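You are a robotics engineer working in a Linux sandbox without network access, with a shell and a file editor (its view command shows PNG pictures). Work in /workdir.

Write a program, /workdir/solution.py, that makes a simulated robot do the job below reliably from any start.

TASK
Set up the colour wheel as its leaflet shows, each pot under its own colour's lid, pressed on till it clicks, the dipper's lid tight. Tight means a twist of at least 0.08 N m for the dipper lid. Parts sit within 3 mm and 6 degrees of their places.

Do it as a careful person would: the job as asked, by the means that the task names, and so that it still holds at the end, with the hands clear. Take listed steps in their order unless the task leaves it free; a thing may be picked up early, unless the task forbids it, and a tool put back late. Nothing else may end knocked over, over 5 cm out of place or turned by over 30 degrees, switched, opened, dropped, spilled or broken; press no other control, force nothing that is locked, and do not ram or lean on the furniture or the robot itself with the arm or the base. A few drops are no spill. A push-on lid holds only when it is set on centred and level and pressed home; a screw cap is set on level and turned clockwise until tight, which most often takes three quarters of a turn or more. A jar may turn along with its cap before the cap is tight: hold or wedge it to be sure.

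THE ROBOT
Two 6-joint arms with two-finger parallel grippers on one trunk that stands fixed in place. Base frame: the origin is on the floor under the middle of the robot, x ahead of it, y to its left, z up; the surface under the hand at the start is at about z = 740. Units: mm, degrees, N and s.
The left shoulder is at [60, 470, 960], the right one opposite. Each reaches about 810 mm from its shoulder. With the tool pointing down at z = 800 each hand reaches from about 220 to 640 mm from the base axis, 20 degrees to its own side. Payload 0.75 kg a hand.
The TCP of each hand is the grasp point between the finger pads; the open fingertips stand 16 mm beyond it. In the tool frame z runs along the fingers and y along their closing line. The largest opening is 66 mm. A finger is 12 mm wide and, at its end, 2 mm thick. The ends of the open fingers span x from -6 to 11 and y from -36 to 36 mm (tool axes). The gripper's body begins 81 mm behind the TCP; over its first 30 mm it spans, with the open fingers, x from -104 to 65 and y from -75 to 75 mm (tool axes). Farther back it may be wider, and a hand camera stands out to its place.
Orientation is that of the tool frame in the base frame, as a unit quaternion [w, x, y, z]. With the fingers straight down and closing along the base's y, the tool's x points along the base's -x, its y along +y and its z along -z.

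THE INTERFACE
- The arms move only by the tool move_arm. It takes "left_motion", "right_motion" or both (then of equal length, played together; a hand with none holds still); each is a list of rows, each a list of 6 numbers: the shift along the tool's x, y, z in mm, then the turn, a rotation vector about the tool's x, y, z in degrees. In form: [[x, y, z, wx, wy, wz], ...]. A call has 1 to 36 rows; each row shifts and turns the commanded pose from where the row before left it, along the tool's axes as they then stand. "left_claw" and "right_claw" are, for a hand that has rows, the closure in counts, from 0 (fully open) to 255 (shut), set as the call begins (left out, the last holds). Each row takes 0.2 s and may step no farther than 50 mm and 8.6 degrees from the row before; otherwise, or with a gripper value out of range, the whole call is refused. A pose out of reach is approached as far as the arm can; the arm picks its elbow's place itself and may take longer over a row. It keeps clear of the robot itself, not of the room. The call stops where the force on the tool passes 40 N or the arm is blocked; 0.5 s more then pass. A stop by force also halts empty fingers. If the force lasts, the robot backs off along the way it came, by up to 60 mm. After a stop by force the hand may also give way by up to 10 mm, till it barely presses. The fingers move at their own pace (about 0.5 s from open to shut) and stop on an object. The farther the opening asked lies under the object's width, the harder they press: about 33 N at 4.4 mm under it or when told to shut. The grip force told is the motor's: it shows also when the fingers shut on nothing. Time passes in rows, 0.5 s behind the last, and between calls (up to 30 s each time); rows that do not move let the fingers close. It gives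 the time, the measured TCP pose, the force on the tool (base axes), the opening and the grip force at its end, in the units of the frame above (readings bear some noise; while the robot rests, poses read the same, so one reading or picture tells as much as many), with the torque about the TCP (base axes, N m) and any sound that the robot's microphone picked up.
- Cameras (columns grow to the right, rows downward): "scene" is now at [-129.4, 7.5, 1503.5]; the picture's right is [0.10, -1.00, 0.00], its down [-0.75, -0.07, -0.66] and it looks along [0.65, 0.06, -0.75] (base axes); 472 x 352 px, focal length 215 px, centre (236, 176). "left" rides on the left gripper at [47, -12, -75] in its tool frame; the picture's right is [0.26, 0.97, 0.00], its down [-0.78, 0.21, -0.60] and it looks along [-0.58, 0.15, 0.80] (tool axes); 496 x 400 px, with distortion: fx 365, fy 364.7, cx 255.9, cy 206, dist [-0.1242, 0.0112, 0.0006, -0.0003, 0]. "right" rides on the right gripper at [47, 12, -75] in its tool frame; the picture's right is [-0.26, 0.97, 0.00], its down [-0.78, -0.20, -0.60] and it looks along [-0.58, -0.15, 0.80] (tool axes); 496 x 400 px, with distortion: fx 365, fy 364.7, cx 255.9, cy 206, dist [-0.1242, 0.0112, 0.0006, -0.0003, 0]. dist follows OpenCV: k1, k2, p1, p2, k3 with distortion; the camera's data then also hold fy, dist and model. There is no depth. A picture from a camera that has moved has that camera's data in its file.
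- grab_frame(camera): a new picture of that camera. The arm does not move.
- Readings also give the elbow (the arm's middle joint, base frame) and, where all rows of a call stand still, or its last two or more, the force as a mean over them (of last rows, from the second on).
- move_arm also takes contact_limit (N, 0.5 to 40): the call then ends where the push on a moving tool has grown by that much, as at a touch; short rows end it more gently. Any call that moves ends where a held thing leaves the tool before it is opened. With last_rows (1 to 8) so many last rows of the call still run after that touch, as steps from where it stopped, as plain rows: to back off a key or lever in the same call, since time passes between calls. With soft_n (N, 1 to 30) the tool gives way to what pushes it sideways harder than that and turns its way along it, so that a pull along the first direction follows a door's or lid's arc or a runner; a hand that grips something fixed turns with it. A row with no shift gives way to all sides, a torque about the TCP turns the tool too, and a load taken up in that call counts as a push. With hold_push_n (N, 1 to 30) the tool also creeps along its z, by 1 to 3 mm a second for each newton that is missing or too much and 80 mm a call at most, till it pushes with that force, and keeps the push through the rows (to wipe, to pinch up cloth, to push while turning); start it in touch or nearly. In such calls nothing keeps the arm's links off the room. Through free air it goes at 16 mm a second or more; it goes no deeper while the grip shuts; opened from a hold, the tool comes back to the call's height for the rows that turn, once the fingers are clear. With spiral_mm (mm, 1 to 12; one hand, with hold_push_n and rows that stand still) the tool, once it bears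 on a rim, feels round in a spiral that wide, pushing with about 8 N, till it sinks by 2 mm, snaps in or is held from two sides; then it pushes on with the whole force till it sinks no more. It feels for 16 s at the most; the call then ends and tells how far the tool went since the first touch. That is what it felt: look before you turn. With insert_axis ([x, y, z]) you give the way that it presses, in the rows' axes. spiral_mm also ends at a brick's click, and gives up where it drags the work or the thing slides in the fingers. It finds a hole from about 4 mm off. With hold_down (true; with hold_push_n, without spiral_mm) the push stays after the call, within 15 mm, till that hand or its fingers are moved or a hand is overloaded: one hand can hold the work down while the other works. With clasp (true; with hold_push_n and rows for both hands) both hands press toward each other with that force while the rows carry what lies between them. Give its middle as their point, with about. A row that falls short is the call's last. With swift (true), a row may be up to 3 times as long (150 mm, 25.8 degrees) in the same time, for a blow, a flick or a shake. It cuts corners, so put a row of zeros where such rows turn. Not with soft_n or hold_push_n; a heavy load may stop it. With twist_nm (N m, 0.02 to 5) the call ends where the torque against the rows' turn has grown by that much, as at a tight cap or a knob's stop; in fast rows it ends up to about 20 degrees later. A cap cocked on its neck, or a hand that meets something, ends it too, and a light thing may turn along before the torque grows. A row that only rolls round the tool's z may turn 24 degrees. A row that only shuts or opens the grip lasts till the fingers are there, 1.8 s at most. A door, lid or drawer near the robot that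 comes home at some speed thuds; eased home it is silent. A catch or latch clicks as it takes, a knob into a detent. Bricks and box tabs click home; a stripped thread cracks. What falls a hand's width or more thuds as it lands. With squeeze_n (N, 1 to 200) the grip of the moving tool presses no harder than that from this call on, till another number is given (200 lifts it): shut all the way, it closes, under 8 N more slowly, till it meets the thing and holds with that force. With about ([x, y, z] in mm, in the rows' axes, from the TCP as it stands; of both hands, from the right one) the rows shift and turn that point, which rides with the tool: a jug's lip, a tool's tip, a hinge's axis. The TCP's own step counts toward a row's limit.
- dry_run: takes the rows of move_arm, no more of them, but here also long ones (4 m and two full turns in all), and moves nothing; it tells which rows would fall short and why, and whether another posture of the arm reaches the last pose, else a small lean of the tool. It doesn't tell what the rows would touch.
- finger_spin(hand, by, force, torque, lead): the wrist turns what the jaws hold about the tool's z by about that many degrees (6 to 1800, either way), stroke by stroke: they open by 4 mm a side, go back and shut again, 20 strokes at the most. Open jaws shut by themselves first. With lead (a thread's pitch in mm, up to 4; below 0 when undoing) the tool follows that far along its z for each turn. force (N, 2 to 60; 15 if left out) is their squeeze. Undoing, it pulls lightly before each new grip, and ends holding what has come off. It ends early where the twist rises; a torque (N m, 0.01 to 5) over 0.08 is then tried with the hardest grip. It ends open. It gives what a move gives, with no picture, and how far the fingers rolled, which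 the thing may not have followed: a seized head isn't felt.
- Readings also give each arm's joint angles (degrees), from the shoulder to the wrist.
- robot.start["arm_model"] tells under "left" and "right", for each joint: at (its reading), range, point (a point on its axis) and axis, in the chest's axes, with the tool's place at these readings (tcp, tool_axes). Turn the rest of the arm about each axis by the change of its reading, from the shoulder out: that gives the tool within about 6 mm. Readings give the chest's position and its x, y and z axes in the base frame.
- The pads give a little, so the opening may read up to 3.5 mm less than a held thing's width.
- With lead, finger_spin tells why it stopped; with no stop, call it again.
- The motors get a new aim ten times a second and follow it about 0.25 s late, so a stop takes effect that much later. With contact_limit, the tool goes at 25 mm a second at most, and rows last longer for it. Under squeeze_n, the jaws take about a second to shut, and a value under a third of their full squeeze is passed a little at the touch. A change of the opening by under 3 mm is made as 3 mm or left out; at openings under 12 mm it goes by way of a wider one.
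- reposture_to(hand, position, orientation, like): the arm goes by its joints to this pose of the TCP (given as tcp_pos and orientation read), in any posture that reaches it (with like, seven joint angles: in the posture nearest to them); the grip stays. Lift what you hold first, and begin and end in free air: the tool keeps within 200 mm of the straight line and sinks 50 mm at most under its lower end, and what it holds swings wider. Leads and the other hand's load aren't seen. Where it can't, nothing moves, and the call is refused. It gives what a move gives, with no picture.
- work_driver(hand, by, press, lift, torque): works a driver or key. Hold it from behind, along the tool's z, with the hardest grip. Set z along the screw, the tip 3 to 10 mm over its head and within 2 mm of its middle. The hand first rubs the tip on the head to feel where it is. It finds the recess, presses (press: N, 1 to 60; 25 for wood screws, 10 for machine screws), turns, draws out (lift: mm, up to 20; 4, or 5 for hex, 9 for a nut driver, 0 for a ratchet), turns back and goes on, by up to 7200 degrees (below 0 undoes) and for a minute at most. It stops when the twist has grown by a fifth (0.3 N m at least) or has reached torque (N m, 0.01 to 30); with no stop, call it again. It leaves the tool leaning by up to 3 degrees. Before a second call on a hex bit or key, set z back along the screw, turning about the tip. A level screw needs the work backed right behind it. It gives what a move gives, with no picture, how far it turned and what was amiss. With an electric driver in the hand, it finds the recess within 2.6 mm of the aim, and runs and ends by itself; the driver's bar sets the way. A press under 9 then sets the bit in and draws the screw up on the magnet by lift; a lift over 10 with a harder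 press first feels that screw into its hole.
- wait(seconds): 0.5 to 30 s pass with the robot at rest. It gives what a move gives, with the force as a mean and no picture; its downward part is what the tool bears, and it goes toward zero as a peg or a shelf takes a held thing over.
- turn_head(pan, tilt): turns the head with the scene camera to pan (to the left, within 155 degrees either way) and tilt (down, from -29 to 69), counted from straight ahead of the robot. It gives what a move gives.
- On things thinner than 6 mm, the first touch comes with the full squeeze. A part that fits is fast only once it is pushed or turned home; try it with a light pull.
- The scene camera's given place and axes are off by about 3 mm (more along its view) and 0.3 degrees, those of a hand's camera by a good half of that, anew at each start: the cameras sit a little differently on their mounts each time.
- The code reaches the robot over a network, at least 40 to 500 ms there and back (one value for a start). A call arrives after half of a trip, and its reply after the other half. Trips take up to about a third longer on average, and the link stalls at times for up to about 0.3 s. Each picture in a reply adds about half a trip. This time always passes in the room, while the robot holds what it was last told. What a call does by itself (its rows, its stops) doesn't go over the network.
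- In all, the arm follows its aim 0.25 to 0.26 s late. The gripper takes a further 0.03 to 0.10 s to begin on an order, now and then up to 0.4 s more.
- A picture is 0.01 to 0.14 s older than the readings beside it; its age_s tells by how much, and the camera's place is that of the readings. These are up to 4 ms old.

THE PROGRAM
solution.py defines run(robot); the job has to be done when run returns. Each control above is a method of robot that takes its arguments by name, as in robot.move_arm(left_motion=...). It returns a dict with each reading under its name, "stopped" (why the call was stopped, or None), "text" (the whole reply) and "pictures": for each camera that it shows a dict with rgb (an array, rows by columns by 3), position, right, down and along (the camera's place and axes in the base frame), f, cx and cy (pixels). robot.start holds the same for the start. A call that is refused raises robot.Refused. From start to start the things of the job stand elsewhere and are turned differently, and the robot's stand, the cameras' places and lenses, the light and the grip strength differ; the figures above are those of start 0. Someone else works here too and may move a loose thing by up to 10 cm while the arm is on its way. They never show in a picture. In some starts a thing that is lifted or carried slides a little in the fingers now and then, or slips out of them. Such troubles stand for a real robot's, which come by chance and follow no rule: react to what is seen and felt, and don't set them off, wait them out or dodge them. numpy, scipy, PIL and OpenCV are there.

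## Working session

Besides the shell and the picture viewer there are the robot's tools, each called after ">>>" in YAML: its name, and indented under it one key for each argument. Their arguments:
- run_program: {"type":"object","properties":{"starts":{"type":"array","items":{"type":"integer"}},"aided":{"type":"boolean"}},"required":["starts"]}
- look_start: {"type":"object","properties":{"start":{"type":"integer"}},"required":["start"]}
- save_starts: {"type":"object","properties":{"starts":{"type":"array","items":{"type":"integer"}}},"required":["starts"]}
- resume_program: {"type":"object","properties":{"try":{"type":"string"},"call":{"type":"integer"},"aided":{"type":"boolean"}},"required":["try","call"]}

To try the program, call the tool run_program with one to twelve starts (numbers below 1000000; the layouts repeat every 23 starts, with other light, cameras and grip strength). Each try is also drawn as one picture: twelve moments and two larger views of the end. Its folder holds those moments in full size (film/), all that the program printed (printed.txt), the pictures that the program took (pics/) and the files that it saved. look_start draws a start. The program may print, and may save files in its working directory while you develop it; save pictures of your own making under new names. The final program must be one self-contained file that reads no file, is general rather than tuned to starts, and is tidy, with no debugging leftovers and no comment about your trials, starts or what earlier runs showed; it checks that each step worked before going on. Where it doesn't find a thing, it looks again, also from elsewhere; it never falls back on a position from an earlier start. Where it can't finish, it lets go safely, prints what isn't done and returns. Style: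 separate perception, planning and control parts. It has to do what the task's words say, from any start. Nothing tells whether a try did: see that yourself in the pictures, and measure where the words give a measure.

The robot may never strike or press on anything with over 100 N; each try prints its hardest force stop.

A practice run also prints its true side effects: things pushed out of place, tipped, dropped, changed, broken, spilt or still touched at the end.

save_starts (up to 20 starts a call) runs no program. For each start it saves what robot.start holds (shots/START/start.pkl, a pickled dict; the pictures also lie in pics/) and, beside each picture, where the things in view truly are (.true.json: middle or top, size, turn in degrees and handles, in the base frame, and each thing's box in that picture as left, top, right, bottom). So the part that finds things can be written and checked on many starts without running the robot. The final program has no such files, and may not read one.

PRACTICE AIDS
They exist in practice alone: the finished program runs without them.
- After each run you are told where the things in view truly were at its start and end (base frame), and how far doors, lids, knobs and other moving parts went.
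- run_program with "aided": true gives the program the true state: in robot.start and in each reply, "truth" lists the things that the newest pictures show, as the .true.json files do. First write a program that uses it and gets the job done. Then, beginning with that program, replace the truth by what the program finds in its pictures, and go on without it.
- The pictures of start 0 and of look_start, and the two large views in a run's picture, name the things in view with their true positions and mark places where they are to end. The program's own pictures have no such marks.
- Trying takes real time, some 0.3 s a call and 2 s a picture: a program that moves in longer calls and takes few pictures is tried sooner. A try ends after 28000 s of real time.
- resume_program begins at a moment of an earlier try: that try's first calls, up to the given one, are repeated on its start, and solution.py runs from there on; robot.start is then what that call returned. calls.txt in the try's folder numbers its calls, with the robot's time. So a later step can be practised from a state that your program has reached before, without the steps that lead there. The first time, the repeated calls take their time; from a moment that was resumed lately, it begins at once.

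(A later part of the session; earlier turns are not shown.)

```bash
cd /workdir && for r in runs/033_* runs/029_start19 runs/025_start14; do grep -B12 -h SLIP $r/trace.txt | grep -E "< pick|left the tool|thud|plan" | cut -c1-210 | sed "s/^/$(basename $r | cut -c5-) /; s/the commanded pose is now the measured one//"; done; echo; awk '$1>=510 && $1<=530' runs/033_start57/trace.txt | cut -c1-200 | head -20; awk '$1>=597 && $1<=625' runs/033_start39/trace.txt | cut -c1-200 | head
```

```text
start31   98    plan dipper [563.4 235.3 801.6]<0.0@92 Move(4.0 L lean 16 goal [344.7 -51.  789.5]<0.0@0)
start31  103    < pick L dipper [ 0.3 -0.6 -2.8]<164.0@-60 = True
start31  104     !! left stopped in row 6 (left hand): the held thing left the tool;  None [562.2 236.  867.8] [0.6, 0.0, -2.7] [0.02, -0.07, -0.07] 0.0
start32  401    < pick R yellow pot [-0.2 -1.2  2.9]<153.0@80 = True
start32  410     !! right stopped in row 6 (right hand): the held thing left the tool;  None [358.  -35.9 792. ] [1.8, 2.3, -0.6] [-0.05, 0.04, -0.05] 0.0
start39   90    plan dipper [625.2 370.3 801.2]<0.1@37 Move(0.0 L lean 16 goal None)
start39   96    < pick L dipper [ 0.6 -0.2 -2.8]<164.0@-20 = True
start39   97     !! left stopped in row 6 (left hand): the held thing left the tool;  None [622.8 372.8 864.8] [-0.6, 0.8, -2.4] [-0.01, -0.08, 0.01] 0.0
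start39  594    plan purple lid [ 550.4 -109.5  762. ]<0.0@-80 Move(0.8 R lean 22 goal None)
start39  602    < pick R purple lid [-1.4 -1.2 10.6]<158.0@40 = True
start39  604     !! right stopped in row 6 (right hand): the held thing left the tool;  None [452.6  40.8 848.3] [-0.2, -0.9, -0.7] [0.05, -0.05, -0.01] 0.0
start57  514    plan teal pot [ 374.6 -145.6  774. ]<0.0@-61 Move(4.3 R lean 8 goal [351.9   3.4 774. ]<0.0@0)
start57  519    < pick R teal pot [1.3 1.5 2.4]<172.0@50 = True
start57  522     !! right stopped in row 4 (right hand): the held thing left the tool;  None [359.4  15.7 822.1] [0.7, 1.5, 2.9] [-0.02, 0.02, -0.02] 0.0
start19   90    plan dipper [622.7 287.1 801.5]<0.0@-32 Move(3.1 L lean 27 goal None)
start19   96    < pick L dipper [-0.4  1.1 -2.6]<153.0@-70 = True
start19   98     !! left stopped in row 6 (left hand): the held thing left the tool;  None [572.9 143.9 873.9] [1.4, -0.2, 0.7] [0.0, -0.03, 0.0] 0.0
start14  372    plan yellow pot [335.8 235.4 754.9]<90.0@-178 Move(6.6 L lean -90 goal [557.1 261.3 767. ]<90.0@-120)
start14  378    < pick L yellow pot [-12.5   0.   -9.7]<90.0@-0 = True
start14  380     !! left stopped in row 6 (left hand): the held thing left the tool;  None [508.6 272.6 849.4] [2.6, -1.3, -0.6] [0.01, 0.06, -0.05] 0.0

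 510   wheel True [-0.9  0.5 -0.2] -0.8
 510   < recognise green pot [564.7  14.7 791.2]<0.1@115 [3.  3.  3.  0.1 0.1 0. ] = [563.5  15.3 791.8]<0.2@-54
 510   < inspect L green pot = True
 510  < install = None
 510  > install teal pot
 510   > carry teal pot
 514    < recognise teal pot [ 375.5 -145.2  774. ]<0.0@-41 = [ 374.6 -145.6  774. ]<0.0@-61
 514    < locate teal pot = True
 514    plan teal pot [ 374.6 -145.6  774. ]<0.0@-61 Move(4.3 R lean 8 goal [351.9   3.4 774. ]<0.0@0)
 517    < recognise teal pot [ 374.6 -145.6  774. ]<0.0@-61 = [ 375.2 -145.5  774.2]<0.0@-131
 518    < settle R [ 376.4 -144.   776.6]<172.0@50 [ 3.2  0.  16.5] = [0.  1.  0.7]
 519    < pick R teal pot [1.3 1.5 2.4]<172.0@50 = True
 519    > set_down R [351.9   3.4 774. ]<0.0@0
 522     !! right stopped in row 4 (right hand): the held thing left the tool; the commanded pose is now the measured one None [359.4  15.7 822.1] [0.7, 1.5, 2.9] [-0.02, 0.02, -0.02] 0.0
 522     SLIP
 522   < carry = None
 522   > carry teal pot
 524    !! right None thud [311.1 -21.3 978.5] [-3.7, -8.7, -3.5] [0.06, -0.05, 0.06] 66.1
 525    < recognise teal pot [358.6  14.3 786. ]<0.0@167 = None
 529    < recognise teal pot [358.6  14.3 786. ]<0.0@167 = None
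 597    < recognise purple lid [ 550.4 -109.5  762. ]<0.0@-80 = [ 548.5 -111.2  762.3]<0.1@-130
 601    < settle R [ 547.1 -112.3  772.9]<157.9@40 [ 3.2  0.  16.5] = [-1.1 -0.8 -0.1]
 602    < pick R purple lid [-1.4 -1.2 10.6]<158.0@40 = True
 602    > seat R
 604     !! right stopped in row 6 (right hand): the held thing left the tool; the commanded pose is now the measured one None [452.6  40.8 848.3] [-0.2, -0.9, -0.7] [0.05, -0.05, -0.01] 0.0
 604     SLIP
 604   < carry = None
 604   > carry purple lid
 612    < triangulate purple lid [453.6  42.3 762. ]<0.0@63 = [446.6  55.8 788.9]<7.1@-20
 612    < locate_closely purple lid = False
```

View /workdir/runs/033_start57/film.png

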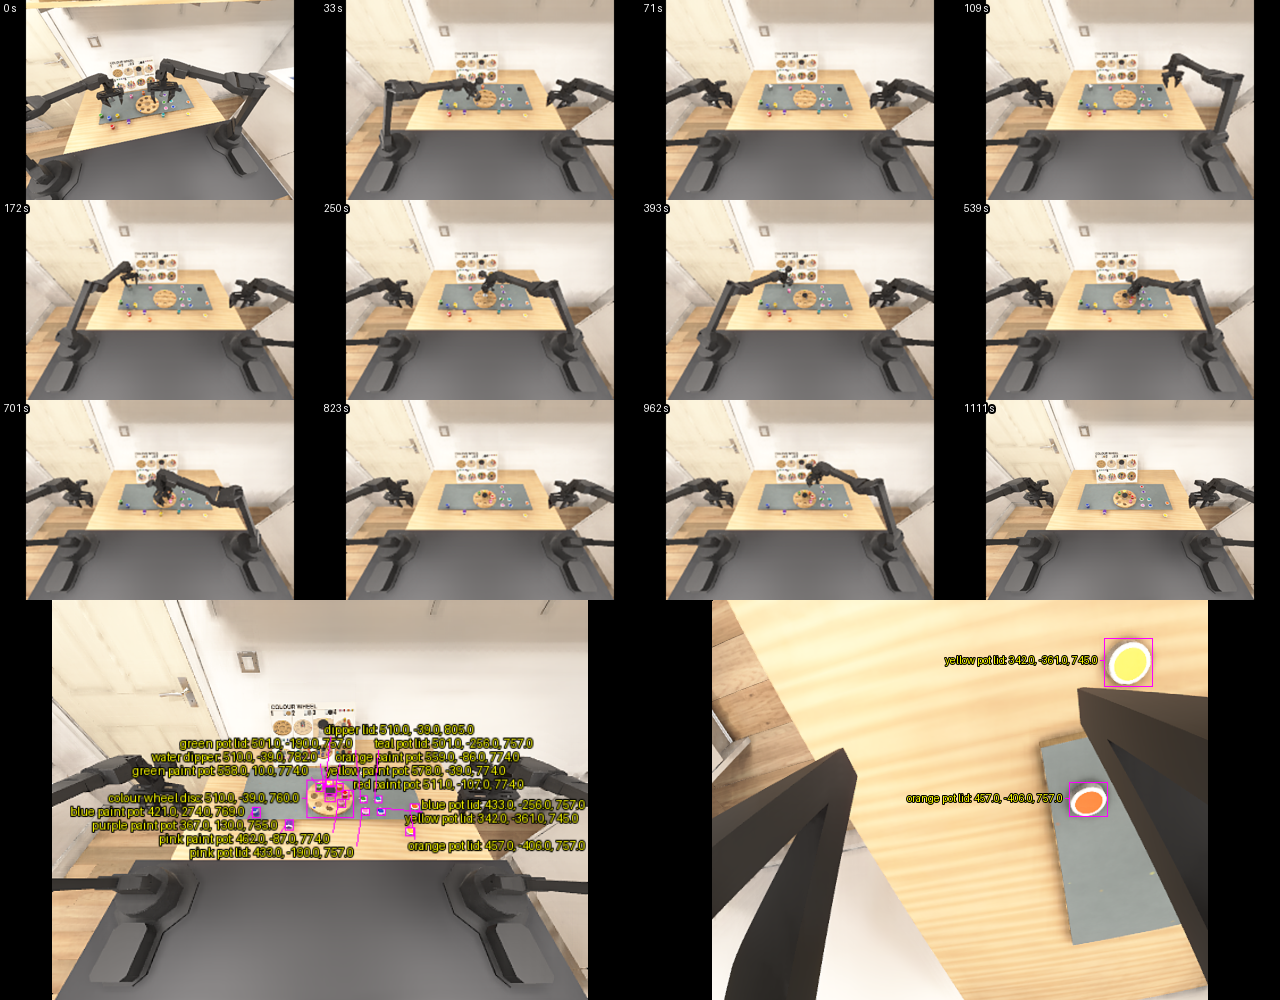

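```bash
cd /workdir; wc -l src/*.py dev/*.py; cat dev/build.sh; ls runs | tail -20
```

```text
   254 src/a_head.py
   384 src/b_view.py
   367 src/c_parts.py
   390 src/d_plan.py
   195 src/e_arm.py
   226 src/f_job.py
   329 src/g_work.py
    26 dev/cam.py
   128 dev/common.py
    66 dev/fit0.py
   105 dev/hook.py
    53 dev/kin.py
  2145 dev/lib.py
    22 dev/rec.py
    27 dev/resume.py
     9 dev/x_c1.py
    47 dev/x_c2.py
    63 dev/x_c3.py
    38 dev/x_c4.py
    84 dev/x_cal.py
     7 dev/x_d1.py
    34 dev/x_data.py
    33 dev/x_dims.py
    24 dev/x_drop.py
    31 dev/x_id.py
     7 dev/x_o1.py
    15 dev/x_r1.py
    22 dev/x_r2.py
    37 dev/x_r3.py
    13 dev/x_w1.py
  5181 total
#!/bin/bash
# build.sh [experiment.py ...]: joins the parts into dev/lib.py, and makes solution.py from it
cd /workdir; cat src/*.py > dev/lib.py
cp dev/lib.py solution.py
for f in "$@"; do cat dev/$f >> solution.py; done
python3 -m py_compile solution.py
030_start11
031_start19
032_start23
032_start24
032_start25
032_start26
032_start28
032_start34
033_start27
033_start31
033_start32
033_start35
033_start37
033_start38
033_start39
033_start40
033_start42
033_start43
033_start44
033_start57
```

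```bash
cd /workdir; cat src/a_head.py src/b_view.py
```

```text
"""Sets up the colour wheel: dipper, dipper lid, eight paint pots and their lids.

Perception finds the wheel and the parts with the cameras and calibrates both arms on the
wheel.  Planning chooses arms, grasps and resting places.  Control moves the soft arms by
their joints.  The job at the end strings these together and checks every step.

Lengths are in mm and angles in radians, unless a name or a comment says degrees.
Poses are 4x4 matrices in the base frame.
"""
import copy
from collections import namedtuple
from contextlib import suppress
from functools import lru_cache

import cv2
import numpy as np
from scipy.ndimage import gaussian_filter1d
from scipy.optimize import least_squares, linear_sum_assignment
from scipy.spatial.transform import Rotation

# ======================================================================================
# The set, its leaflet and the robot's hand
# ======================================================================================

# The leaflet's view from above: colours clockwise from the well with the yellow dot.
COLOURS = ("yellow", "orange", "red", "pink", "purple", "blue", "teal", "green")
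DOTTED = ("yellow", "red", "blue")
POT_ORDER = ("pink", "red", "orange", "yellow", "green", "teal", "blue", "purple")
LID_ORDER = ("green", "teal", "blue", "purple", "pink", "red", "orange", "yellow")

TABLE_Z = 740.0
MAT_Z = 752.0
MAT_HALF = np.array([160.0, 400.0])
WHEEL_Z = 769.0
WHEEL_RADIUS = 102.2
WELL_RING = 68.0
WELL_RADIUS = 16.5
WELL_DEPTH = 12.0
SOCKET_APOTHEM = 24.7
DOT_RING = 93.5
DOT_RADIUS = 6.0

# A kind of part: its greatest radius, its height, the radius of its top face, its width in the
# grip, the jaws' opening round it, and where it is pinched (below its top, behind the fingertips).
Kind = namedtuple("Kind", "name radius height face width opening depth inset")
POT = Kind("pot", 15.0, 34.0, 11.7, 28.5, 40.0, 10.5, 4.0)
LID = Kind("lid", 16.5, 10.0, 12.6, 31.5, 43.0, 6.5, 0.0)
DIPPER = Kind("dipper", 26.5, 49.5, 19.8, 43.3, 57.0, 16.0, 4.0)
CAP = Kind("dipper lid", 24.0, 12.0, 24.0, 47.9, 61.0, 6.5, 0.0)
NECK_RADIUS, NECK_HEIGHT = 13.3, 5.6
PAINT_RADIUS, PAINT_DEPTH = 13.6, 32.0
RIM_RADII, SHOULDER_DEPTH = (19.1, 20.45), 7.6
HEX_APOTHEM, HEX_HEIGHTS = 23.0, (2.5, 14.5)


class Part(namedtuple("Part", "kind colour")):
    """A part of the set.  Its pose is that of the middle of its top, with z along its axis."""

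    def __str__(self):
        return f"{self.colour} {self.kind.name}".strip()


THE_DIPPER, THE_CAP = Part(DIPPER, ""), Part(CAP, "")
STEPS = (THE_DIPPER, THE_CAP, *(Part(POT, c) for c in POT_ORDER), *(Part(LID, c) for c in LID_ORDER))

# How far a lid's top stands above what it closes: laid on, and home.
LID_LAID, LID_HOME = 5.4, 3.7
CAP_LAID, CAP_HOME = 8.7, 4.5

HANDS = ("left", "right")
STAND_FRONT, STAND_TOP = 182.0, 832.0
FULL_OPENING = 66.0
# Outline of a finger as (x, distance out from its pad, z) in the tool frame.
FINGER_TIP = np.array([[-1.7, 0.07, 16.55], [8.2, 0.07, 16.55]])
FINGER_BACK = np.array([[-2.22, 0.07, 15.0], [-20.23, 5.1, -35.0]])
FINGER_FRONT = np.array([[8.22, 3.03, 15.0], [13.3, 13.72, -10.0]])
TIP = np.array([3.2, 0.0, 16.5])


# ======================================================================================
# Geometry
# ======================================================================================

UP = np.array([0.0, 0.0, 1.0])
rad = np.radians


def unit(v):
    return v / (np.linalg.norm(v, axis=-1, keepdims=True) + 1e-12)


def wrap(angle, period=2 * np.pi):
    return (angle + period / 2) % period - period / 2


def turn(vector):
    """Rotation matrix of a rotation vector."""
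    return cv2.Rodrigues(np.asarray(vector, float).reshape(3))[0]


def turn_of(matrix):
    """Rotation vector of a rotation matrix."""
    return Rotation.from_matrix(matrix).as_rotvec()


def turn_y(angle):
    c, s = np.cos(angle), np.sin(angle)
    return np.array([[c, 0.0, s], [0.0, 1.0, 0.0], [-s, 0.0, c]])


def turn_z(angle):
    c, s = np.cos(angle), np.sin(angle)
    return np.array([[c, -s, 0.0], [s, c, 0.0], [0.0, 0.0, 1.0]])


def turn_onto(a, b):
    """The least rotation that takes direction a to direction b."""
    return turn(unit(np.cross(a, b)) * angle_between(a, b))


def angle_between(a, b):
    return np.arctan2(np.linalg.norm(np.cross(a, b)), np.dot(a, b))


def nearest_rotation(matrix):
    u, _, vt = np.linalg.svd(matrix)
    return u @ vt


def heading(v):
    return np.arctan2(v[1], v[0])


def direction(angle):
    """Level unit vector(s) with that heading."""
    return np.stack([np.cos(angle), np.sin(angle), np.zeros_like(angle, float)], -1)


def frame(rotation, position):
    pose = np.eye(4)
    pose[:3, :3] = rotation
    pose[:3, 3] = position
    return pose


def inverse(pose):
    return frame(pose[:3, :3].T, -pose[:3, :3].T @ pose[:3, 3])


def apply(pose, points):
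    return np.asarray(points, float) @ pose[:3, :3].T + pose[:3, 3]


def shifted(pose, shift):
    return frame(pose[:3, :3], pose[:3, 3] + shift)


def nudged(pose, step):
    """The pose shifted by step[:3] and turned about its origin by step[3:] (base axes)."""
    return frame(turn(step[3:]) @ pose[:3, :3], pose[:3, 3] + step[:3])


def step_between(a, b):
    """The step that nudges pose a to pose b."""
    return np.r_[b[:3, 3] - a[:3, 3], turn_of(b[:3, :3] @ a[:3, :3].T)]


def attitude(yaw, pitch):
    """Tool rotation with the fingers leaning from straight down towards the heading yaw."""
    return turn_z(yaw) @ turn_y(np.pi - pitch)


def backed(tool, distance):
    """The tool's pose drawn back along its fingers and a little upwards."""
    return shifted(tool, distance * unit(0.4 * UP - tool[:3, 2]))


def tilt_of(pose):
    return angle_between(pose[:3, 2], UP)


def lies(pose):
    return tilt_of(pose) > rad(60)


def levelled(pose, z):
    """The pose set upright, at that height."""
    return frame(turn_onto(pose[:3, 2], UP) @ pose[:3, :3], np.r_[pose[:2, 3], z])


def stance(top, axis):
    """Pose of a round part with that axis, its x axis in the upright plane through the axis."""
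    return frame(turn_z(heading(axis)) @ turn_y(angle_between(axis, UP)), top)


def ring(radius, count, z=0.0):
    """Points on a circle round the z axis, and their outward directions."""
    outward = direction((np.arange(count) + 0.5) * 2 * np.pi / count)
    return radius * outward + z * UP, outward


def square_grid(half, pitch):
    """Level points, a pitch apart, up to `half` either way from the origin."""
    count = int(half / pitch)
    x, y = np.meshgrid(*[np.arange(-count, count + 1) * pitch] * 2, indexing="ij")
    return np.stack([x, y, np.zeros_like(x)], -1)


class Chain:
    """Kinematics of an arm.  Its angles are: heading, lean of the upper arm, bend of the
    elbow, roll of the forearm, bend of the wrist and roll of the tool."""

    def __init__(self, shoulder, lengths, zeros=np.zeros(6)):
        self.shoulder = np.asarray(shoulder, float)
        self.lengths = np.asarray(lengths, float)
        self.zeros = zeros

    def links(self, angles):
        """The joints' axes, a point on each of them, and the tool's pose."""
        q = angles + self.zeros
        base = turn_z(q[0])
        forearm = base @ turn_y(q[1] + q[2])
        rolled = forearm @ turn_z(q[3])
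        tool = rolled @ turn_y(q[4]) @ turn_z(q[5])
        elbow = self.shoulder + self.lengths[0] * (base @ turn_y(q[1]))[:, 2]
        wrist = elbow + self.lengths[1] * forearm[:, 2]
        axes = np.array([UP, base[:, 1], base[:, 1], forearm[:, 2], rolled[:, 1], tool[:, 2]])
        points = np.array([self.shoulder, self.shoulder, elbow, wrist, wrist, wrist])
        return axes, points, frame(tool, wrist + self.lengths[2] * tool[:, 2])

    def pose(self, angles):
        return self.links(angles)[2]

    def jacobian(self, angles):
        axes, points, tool = self.links(angles)
        return np.vstack([np.cross(axes, tool[:3, 3] - points).T, axes.T])

    def solve(self, pose):
        """Angles for a pose, elbow up; the elbow comes out straight where it is too far."""
        upper, fore, hand = self.lengths
        reach = pose[:3, 3] - hand * pose[:3, 2] - self.shoulder
        azimuth = heading(reach)
        cosine = (reach @ reach - upper ** 2 - fore ** 2) / (2 * upper * fore)
        bend = np.arccos(min(1.0, max(-1.0, cosine)))
        lean = (np.arctan2(np.hypot(reach[0], reach[1]), reach[2])
                - np.arctan2(fore * np.sin(bend), upper + fore * np.cos(bend)))
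        rest = (turn_z(azimuth) @ turn_y(lean + bend)).T @ pose[:3, :3]
        wrist = (np.arctan2(rest[1, 2], rest[0, 2]), np.arccos(min(1.0, rest[2, 2])),
                 np.arctan2(rest[2, 1], -rest[2, 0]))
        return np.array([azimuth, lean, bend, *wrist]) - self.zeros

    def corrected(self, errors):
        """This chain with errors in its zeros (6), its shoulder's place (3) and lengths (3)."""
        return Chain(self.shoulder + errors[6:9], self.lengths + errors[9:12], errors[:6])


# ======================================================================================
# Perception: pictures and edges
# ======================================================================================

def finger_line(line, side, opening, along):
    """Tool-frame points at the fractions `along` of a line on one finger."""
    points = line[0] + np.asarray(along)[:, None] * (line[1] - line[0])
    return (points + [0.0, opening / 2, 0.0]) * [1.0, side, 1.0]


def camera_pose(picture):
    axes = np.array([picture["right"], picture["down"], picture["along"]], float).T
    return frame(nearest_rotation(axes), picture["position"])


class View:
    """A picture together with the pose of its camera."""

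    def __init__(self, picture, pose):
        self.image = np.asarray(picture["rgb"], np.float32)
        self.focal = np.array([picture["f"], picture.get("fy", picture["f"])], float)
        self.centre = np.array([picture["cx"], picture["cy"]], float) - 0.5
        self.distortion = np.array(picture.get("dist", np.zeros(5)), float)
        self.pose = pose
        self.open = np.ones(self.image.shape[:2], np.float32)

    @property
    def eye(self):
        return self.pose[:3, 3]

    def project(self, points):
        local = (points - self.eye) @ self.pose[:3, :3]
        depth = np.maximum(local[..., 2], 1e-3)
        x, y = local[..., 0] / depth, local[..., 1] / depth
        k1, k2, p1, p2, k3 = self.distortion
        r2 = np.minimum(x * x + y * y, 2.5)
        gain = 1 + r2 * (k1 + r2 * (k2 + r2 * k3))
        bent = np.stack([x * gain + 2 * p1 * x * y + p2 * (r2 + 2 * x * x),
                         y * gain + 2 * p2 * x * y + p1 * (r2 + 2 * y * y)], -1)
        return np.clip(bent * self.focal + self.centre, -1e4, 1e4)

    def rays(self, pixels):
        """Unit directions, in base axes, of the lines of sight through the pixels."""
        pixels = np.asarray(pixels, float)
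        matrix = np.diag([*self.focal, 1.0])
        matrix[:2, 2] = self.centre
        flat = cv2.undistortPointsIter(pixels.reshape(-1, 1, 2), matrix, self.distortion,
                                       None, None, (3, 30, 1e-9)).reshape(pixels.shape)
        return unit(np.concatenate([flat, np.ones_like(flat[..., :1])], -1)) @ self.pose[:3, :3].T

    def on_level(self, pixels, z):
        rays = self.rays(pixels)
        return self.eye + rays * (z - self.eye[2]) / np.minimum(rays[..., 2:], -1e-3)

    def sample(self, pixels, layer=None):
        """Values of the picture, or of a layer of its size, at a list or grid of pixels."""
        grid = np.asarray(pixels, np.float32)
        if grid.ndim == 2:
            return self.sample(grid[None], layer)[0]
        return cv2.remap(self.image if layer is None else layer, grid[..., 0], grid[..., 1],
                         cv2.INTER_LINEAR, borderMode=cv2.BORDER_CONSTANT)

    def shows(self, points):
        return self.sample(self.project(points), self.open) > 0.99

    def without(self, bodies):
        """This view with the convex outlines of some sets of points marked as covered."""
        other = copy.copy(self)
        other.open = self.open.copy()
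        for points in bodies:
            if ((points - self.eye) @ self.pose[:3, 2]).min() > 20:
                hull = cv2.convexHull(np.round(self.project(points)).astype(np.int32))
                cv2.fillConvexPoly(other.open, hull, 0.0)
                cv2.polylines(other.open, [hull], True, 0.0, 3)
        return other

    def hide_fingers(self, tool, opening):
        for side in (-1, 1):
            outline = np.vstack([finger_line(FINGER_FRONT, side, opening, np.linspace(2.8, 0, 12)),
                                 finger_line(FINGER_TIP, side, opening, [1.0, 0.0]),
                                 finger_line(FINGER_BACK, side, opening, np.linspace(0, 1.6, 12))])
            pixels = self.project(apply(tool, outline))
            corner = [pixels[0, 0] + side * 500, pixels[-1, 1] + 500]
            polygon = np.round(np.vstack([pixels, corner])).astype(np.int32)
            cv2.fillPoly(self.open, [polygon], 0.0)
            cv2.polylines(self.open, [polygon], True, 0.0, 5)


def warmth(colours):
    """High on bright wood, low on the grey mat."""
    return 1.5 * np.log(colours[..., 0] + 10) - np.log(colours[..., 2] + 10)


def edge_field(colours, seen):
    """For each point of a picture a complex number, of size 1 on a clear edge, whose angle is twice
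    that of the way across the edge, counted from down the picture to its right."""
    colours = cv2.GaussianBlur(np.log(colours + 10), (0, 0), 0.7)
    slope = np.gradient(colours, axis=0) + 1j * np.gradient(colours, axis=1)
    return (slope ** 2).sum(2) / ((np.abs(slope) ** 2).sum(2) + 0.003) * cv2.erode(seen, np.ones((7, 7)))


class Overhead:
    """A view redrawn as from straight above, on a square grid round a centre and on its level."""

    def __init__(self, view, centre, half, pitch):
        self.pitch, self.centre = pitch, centre
        self.grid = self.offsets(half) + centre
        pixels = view.project(self.grid)
        self.colours = view.sample(pixels)
        self.seen = (view.sample(pixels, view.open) > 0.99).astype(np.float32)

    def offsets(self, half):
        return square_grid(half, self.pitch)

    def mean(self, layer, zone):
        """A layer's mean over a zone round each point, and the share of the zone in view."""
        kernel = (zone / zone.sum()).astype(np.float32)
        total, cover = (cv2.filter2D(a.astype(np.float32), -1, kernel, borderType=cv2.BORDER_CONSTANT)
                        for a in (layer * self.seen, self.seen))
        return total / (cover + 1e-3), cover

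    def contrast(self, layer, high, low, least=1.0):
        """How much a layer is higher in one zone than in another; it fades where less than the
        share `least` of them is in view."""
        (first, first_cover), (second, second_cover) = self.mean(layer, high), self.mean(layer, low)
        return (first - second) * np.clip(np.minimum(first_cover, second_cover) / least, 0, 1) ** 4

    def roundness(self, inner, outer):
        """How well edges run along a ring round each point, from -1 to 1."""
        edges = edge_field(self.colours, self.seen)
        offsets = self.offsets(outer) @ [1, 1j, 0]
        zone = (np.abs(offsets) > inner) & (np.abs(offsets) < outer)
        kernel = zone * np.exp(2j * np.angle(offsets)) / zone.sum()
        return sum(cv2.filter2D(part(edges).astype(np.float32), -1, part(kernel).astype(np.float32),
                                borderType=cv2.BORDER_CONSTANT) for part in (np.real, np.imag))

    def peak(self, layer, reach=np.inf):
        """A layer's highest value within reach of the centre, and its place."""
        layer = np.where(np.abs(self.grid - self.centre).max(2) <= reach, layer, -np.inf)
        index = np.unravel_index(layer.argmax(), layer.shape)
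        return layer[index], self.grid[index]


DARKER, BRIGHTER, WHITER, WARMER, ANY = range(5)


class Outline:
    """Edges expected on a body, in its own frame: points, the edges' directions there, the
    way across them, and how the picture changes when going that way."""

    def __init__(self):
        self.points, self.along, self.across = np.zeros((3, 0, 3))
        self.change = np.zeros(0, int)

    def add(self, points, along, across, change):
        self.points = np.vstack([self.points, points])
        self.along = np.vstack([self.along, np.broadcast_to(along, points.shape)])
        self.across = np.vstack([self.across, np.broadcast_to(across, points.shape)])
        self.change = np.r_[self.change, np.full(len(points), change)]
        return self

    def add_circle(self, centre, radius, count, change, keep=None):
        points, outward = ring(radius, count)
        if keep is not None:
            points, outward = points[keep(outward)], outward[keep(outward)]
        return self.add(points + centre, np.cross(UP, outward), outward, change)


def find_edges(view, pose, outline, span):
    """Looks up to `span` pixels across each point of a posed outline for its edge.
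    Gives the edges' pixels, their normals, which were in view and which were found."""
    points = apply(pose, outline.points)
    pixels = view.project(points)
    along = view.project(points + 0.05 * unit(outline.along) @ pose[:3, :3].T) - pixels
    across = view.project(points + 0.05 * outline.across @ pose[:3, :3].T) - pixels
    normals = unit(along[:, ::-1] * [1, -1])
    normals *= np.where((normals * across).sum(1) < 0, -1, 1)[:, None]
    offsets = np.arange(-span - 3, span + 3.1, 0.5)
    probes = pixels[:, None] + offsets[None, :, None] * normals[:, None]
    clear = view.sample(probes, view.open) > 0.99
    slope = 2 * gaussian_filter1d(view.sample(probes), 2, axis=1, order=1)
    inside = view.sample(pixels - 3 * normals)
    lacking = inside.max(1, keepdims=True) - inside + 1.0
    whitening = (slope * (lacking / lacking.sum(1, keepdims=True))[:, None]).sum(2)
    choices = [-slope.mean(2), slope.mean(2), whitening, slope[..., 0] - slope[..., 2], np.sqrt((slope ** 2).mean(2))]
    strength = np.choose(outline.change[:, None], choices)
    before, middle, after = strength[:, 5:-7], strength[:, 6:-6], strength[:, 7:-5]
    peak = (middle >= before) & (middle > after) & (middle > 2.0) & clear[:, 3:-9] & clear[:, 9:-3]
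    enough = np.maximum(8.0, 0.5 * np.where(peak, middle, 0).max(1, keepdims=True))
    score = np.where(peak, np.minimum(middle, enough) * np.exp(-(offsets[6:-6] / span) ** 2), 0)
    best = score.argmax(1)
    a, b, c = (s[np.arange(len(best)), best] for s in (before, middle, after))
    distance = offsets[best + 6] + 0.25 * np.clip((a - c) / np.minimum(a - 2 * b + c, -1e-6), -2, 2)
    in_view = clear[:, len(offsets) // 2]
    return pixels + distance[:, None] * normals, normals, in_view, in_view & (score.max(1) > 0)


class Fit:
    """A fitted pose, with how many outline points were in view and how many lay on edges."""

    def __init__(self, pose, in_view, matched):
        self.pose, self.in_view, self.matched = pose, in_view, matched

    @property
    def share(self):
        return self.matched / max(self.in_view, 1)


def fit_outline(views, pose, outline, spans, doubt, prior=None, slack=0.8):
    """Fits a body's pose to the edges in one or more views, searching ever closer.
    `doubt` is the spread of the prior pose: shifts and turns along the base axes, or a matrix
    with one such step in each column.
    `outline` may be a function of the view and the pose, for edges that depend on them.
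    An edge within `slack` pixels of its place counts as a match."""
    prior = pose if prior is None else prior
    stiffness = np.diag(1 / np.square(doubt)) if np.ndim(doubt) == 1 else np.linalg.inv(doubt @ doubt.T)
    in_view, errors = 0, np.zeros(0)
    for span in spans:
        sightings, in_view = [], 0
        for view in views:
            shape = outline(view, pose) if callable(outline) else outline
            pixels, normals, visible, found = find_edges(view, pose, shape, span)
            sightings.append((view, shape.points[found], pixels[found], normals[found]))
            in_view += visible.sum()

        def misfit(trial):
            return np.concatenate([((view.project(apply(trial, points)) - pixels) * normals).sum(1)
                                   for view, points, pixels, normals in sightings])

        scale = max(0.75 * slack, span / 3)
        for _ in range(3):
            errors = misfit(pose)
            slopes = np.stack([(misfit(nudged(pose, step)) - errors) / step.sum()
                               for step in np.diag([0.01] * 3 + [1e-4] * 3)], 1)
            weights = 1 / (1 + (errors / scale) ** 2) ** 2 / (2 * scale) ** 2
            pull = slopes.T @ (weights * errors) + stiffness @ step_between(prior, pose)
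            pose = nudged(pose, -np.linalg.solve(slopes.T @ (slopes * weights[:, None]) + stiffness, pull))
        errors = misfit(pose)
    return Fit(pose, in_view, int((np.abs(errors) < slack).sum()))


def doubt_of(level, height, tilt, spin):
    """Spread of a pose: mm sideways and in height, degrees of tilt and of spin."""
    return np.array([level, level, height, rad(tilt), rad(tilt), rad(spin)])


def locate_camera(pictures, mount):
    """The camera's pose on the hand, from the fingers' outline in its (picture, opening)s."""
    views = {View(picture, mount): opening for picture, opening in pictures}

    def fingers(view, _):
        outline = Outline()
        for side in (-1, 1):
            for line, ends, across in ((FINGER_TIP, (0.2, 0.8), (0, -side, 1)),
                                       (FINGER_BACK, (0, 1), (-1, -side, 0)),
                                       (FINGER_FRONT, (0, 1), (1, 0, 1))):
                points = finger_line(line, side, views[view], np.linspace(*ends, 8))
                outline.add(points, points[1] - points[0], across, BRIGHTER)
        return outline

    fit = fit_outline(list(views), np.eye(4), fingers, (16, 10, 6, 3, 2), doubt_of(3, 3, 0.01, 0.01))
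    return inverse(fit.pose) @ mount


# ======================================================================================
# Perception: the mat and the wheel
# ======================================================================================

def search_mat(view, centre):
    """The pose of the grey mat, which lies under the given point, on the wooden table."""
    plan = Overhead(view, np.r_[centre[:2], MAT_Z], 800, 6.0)
    best = (-np.inf, None)
    for spin in rad(np.arange(-12, 13, 2)):
        off = (np.abs(plan.offsets(480) @ turn_z(spin))[..., :2] - MAT_HALF).max(2)
        score, place = plan.peak(plan.contrast(warmth(plan.colours), abs(off - 14) < 12, abs(off + 14) < 12, 0.5), 300)
        best = max(best, (score, frame(turn_z(spin), place)), key=lambda found: found[0])
    return best[1]


def mat_outline():
    outline = Outline()
    for outward in direction(np.arange(4) * np.pi / 2):
        along = np.cross(UP, outward)
        spread = np.abs(along[:2]) @ MAT_HALF - 15
        outline.add(outward * np.r_[MAT_HALF, 0.0] + np.arange(-spread, spread, 12)[:, None] * along, along, outward, WARMER)
    return outline


def well_direction(colour):
    """Direction of a colour's well in the wheel's frame, whose x points at the yellow dot."""
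    return direction(-COLOURS.index(colour) * np.pi / 4)


def wheel_outline(empty_wells=COLOURS, empty_socket=True, dots=True):
    outline = Outline().add_circle(0.0, WHEEL_RADIUS, 160, DARKER)
    for colour in empty_wells:
        outline.add_circle(WELL_RING * well_direction(colour), WELL_RADIUS, 36, BRIGHTER)
    for colour in DOTTED if dots else ():
        outline.add_circle(DOT_RING * well_direction(colour), DOT_RADIUS, 20, ANY)
    for normal in direction(np.pi / 6 + np.arange(6 if empty_socket else 0) * np.pi / 3):
        along = np.cross(UP, normal)
        outline.add(SOCKET_APOTHEM * normal + np.linspace(-11, 11, 10)[:, None] * along,
                    along, normal, BRIGHTER)
    return outline


def search_wheel(view, guess, reach, empty_wells=COLOURS):
    """Finds the bright wheel and its dark wells within `reach` of a guessed pose and within a
    sixteenth of a turn.  Gives its pose and its contrast, about 1 at best."""
    plan = Overhead(view, guess[:3, 3], reach + WHEEL_RADIUS + 14, 1.5)
    light = np.log(plan.colours.mean(2) + 10)
    wood = (plan.colours[..., 0] > 1.15 * plan.colours[..., 2]).astype(np.float32)
    radius = np.linalg.norm(plan.offsets(23), axis=2)
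    well = (np.tanh(2 * plan.contrast(light, abs(radius - 20) < 2.5, radius < 14))
            * plan.mean(wood, radius < 22.5)[0] ** 4)
    radius = np.linalg.norm(plan.offsets(WHEEL_RADIUS + 14), axis=2) - WHEEL_RADIUS
    rim = np.tanh(4 * plan.contrast(warmth(plan.colours), abs(radius + 7) < 5, abs(radius - 8) < 5, least=0.3))
    best = (-np.inf, guess)
    for spin in rad(np.arange(-21, 24, 3)):
        rotation = turn_z(spin) @ guess[:3, :3]
        shifts = [np.round(WELL_RING / plan.pitch * rotation @ well_direction(c)).astype(int) for c in empty_wells]
        total = (3 * rim + sum(np.roll(well, -shift[:2], (0, 1)) for shift in shifts)) / (3 + len(shifts))
        score, place = plan.peak(total - 0.02 * abs(spin), reach)
        best = max(best, (score, frame(rotation, place)), key=lambda found: found[0])
    return best[1], best[0]


def orient_wheel(views, pose):
    """Turns a wheel pose by eighths so that its x points at the yellow dot."""
    spots = np.vstack([np.zeros((1, 3)), ring(2.5, 6)[0]])
    tints = np.zeros((8, 3))
    for view in views:
        for index, colour in enumerate(COLOURS):
            dot = apply(pose, DOT_RING * well_direction(colour) + spots)
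            wood = apply(pose, DOT_RING * turn_z(0.2) @ well_direction(colour) + spots)
            if view.shows(np.vstack([dot, wood])).all():
                dot, wood = (np.log(view.sample(view.project(p)).mean(0) + 10) for p in (dot, wood))
                tints[index] += dot - wood
    tints -= tints.mean(1, keepdims=True)
    expected = {"yellow": (0.3, 0.5, -0.8), "red": (0.8, -0.6, -0.2), "blue": (-0.6, -0.2, 0.8)}
    scores = [sum(tints[(COLOURS.index(colour) + k) % 8] @ expected[colour] for colour in DOTTED)
              for k in range(8)]
    return pose @ frame(turn_z(-np.argmax(scores) * np.pi / 4), 0.0)


def sight_bare_wheel(view, guess, oriented):
    """The empty wheel's pose as a camera sees it whose own pose is far from sure; None if it
    isn't there.  Unless the guess is `oriented`, its turn is found from the dots."""
    doubt = doubt_of(10, 10, 5, 5)
    pose, contrast = search_wheel(view, guess, 140)
    if contrast < 0.3:
        return None
    pose = fit_outline([view], pose, wheel_outline(empty_socket=False, dots=False), (14, 10, 6, 4), doubt).pose
    fit = fit_outline([view], pose if oriented else orient_wheel([view], pose), wheel_outline(), (8, 5, 3, 2), doubt)
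    return fit.pose if fit.matched > 120 and fit.share > 0.55 else None


ArmModel = namedtuple("ArmModel", "chain mount sightings")
ARM_DOUBT = np.r_[rad([1.0, 0.6, 0.6, 2.5, 2.0, 4.0]), [1.5] * 3, 1.2, 1.2, 0.4, [0.3] * 3, rad([0.2] * 3)]


def fit_arms(models, wheel):
    """Fits the errors of one arm or both to their sightings of the wheel, each being joint angles
    and the wheel's pose as seen from the camera.  Gives each arm's true chain and camera mount,
    the wheel's pose and the greatest misfit in mm."""
    spread = np.r_[doubt_of(30, 0.2, 0.05, 10), np.tile(ARM_DOUBT, len(models))]
    weights = np.outer([2.5 / max(1.0, np.linalg.norm(seen[:3, 3]) / 200)
                        for model in models for _, seen in model.sightings], [1, 1, 1, 150, 150, 150])

    def unpack(scaled):
        errors = scaled * spread
        return ([(model.chain.corrected(own[:12]), nudged(model.mount, own[12:]))
                 for model, own in zip(models, errors[6:].reshape(len(models), -1))], nudged(wheel, errors[:6]))

    def steps(scaled):
        truths, true_wheel = unpack(scaled)
        return np.array([step_between(true_wheel, chain.pose(angles) @ mount @ seen)
                         for model, (chain, mount) in zip(models, truths) for angles, seen in model.sightings])

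    best = least_squares(lambda scaled: np.r_[scaled, (steps(scaled) * weights).ravel()], np.zeros(len(spread)),
                         method="lm", xtol=1e-4, ftol=1e-4).x
    return (*unpack(best), np.abs(steps(best)[:, :3]).max())
```

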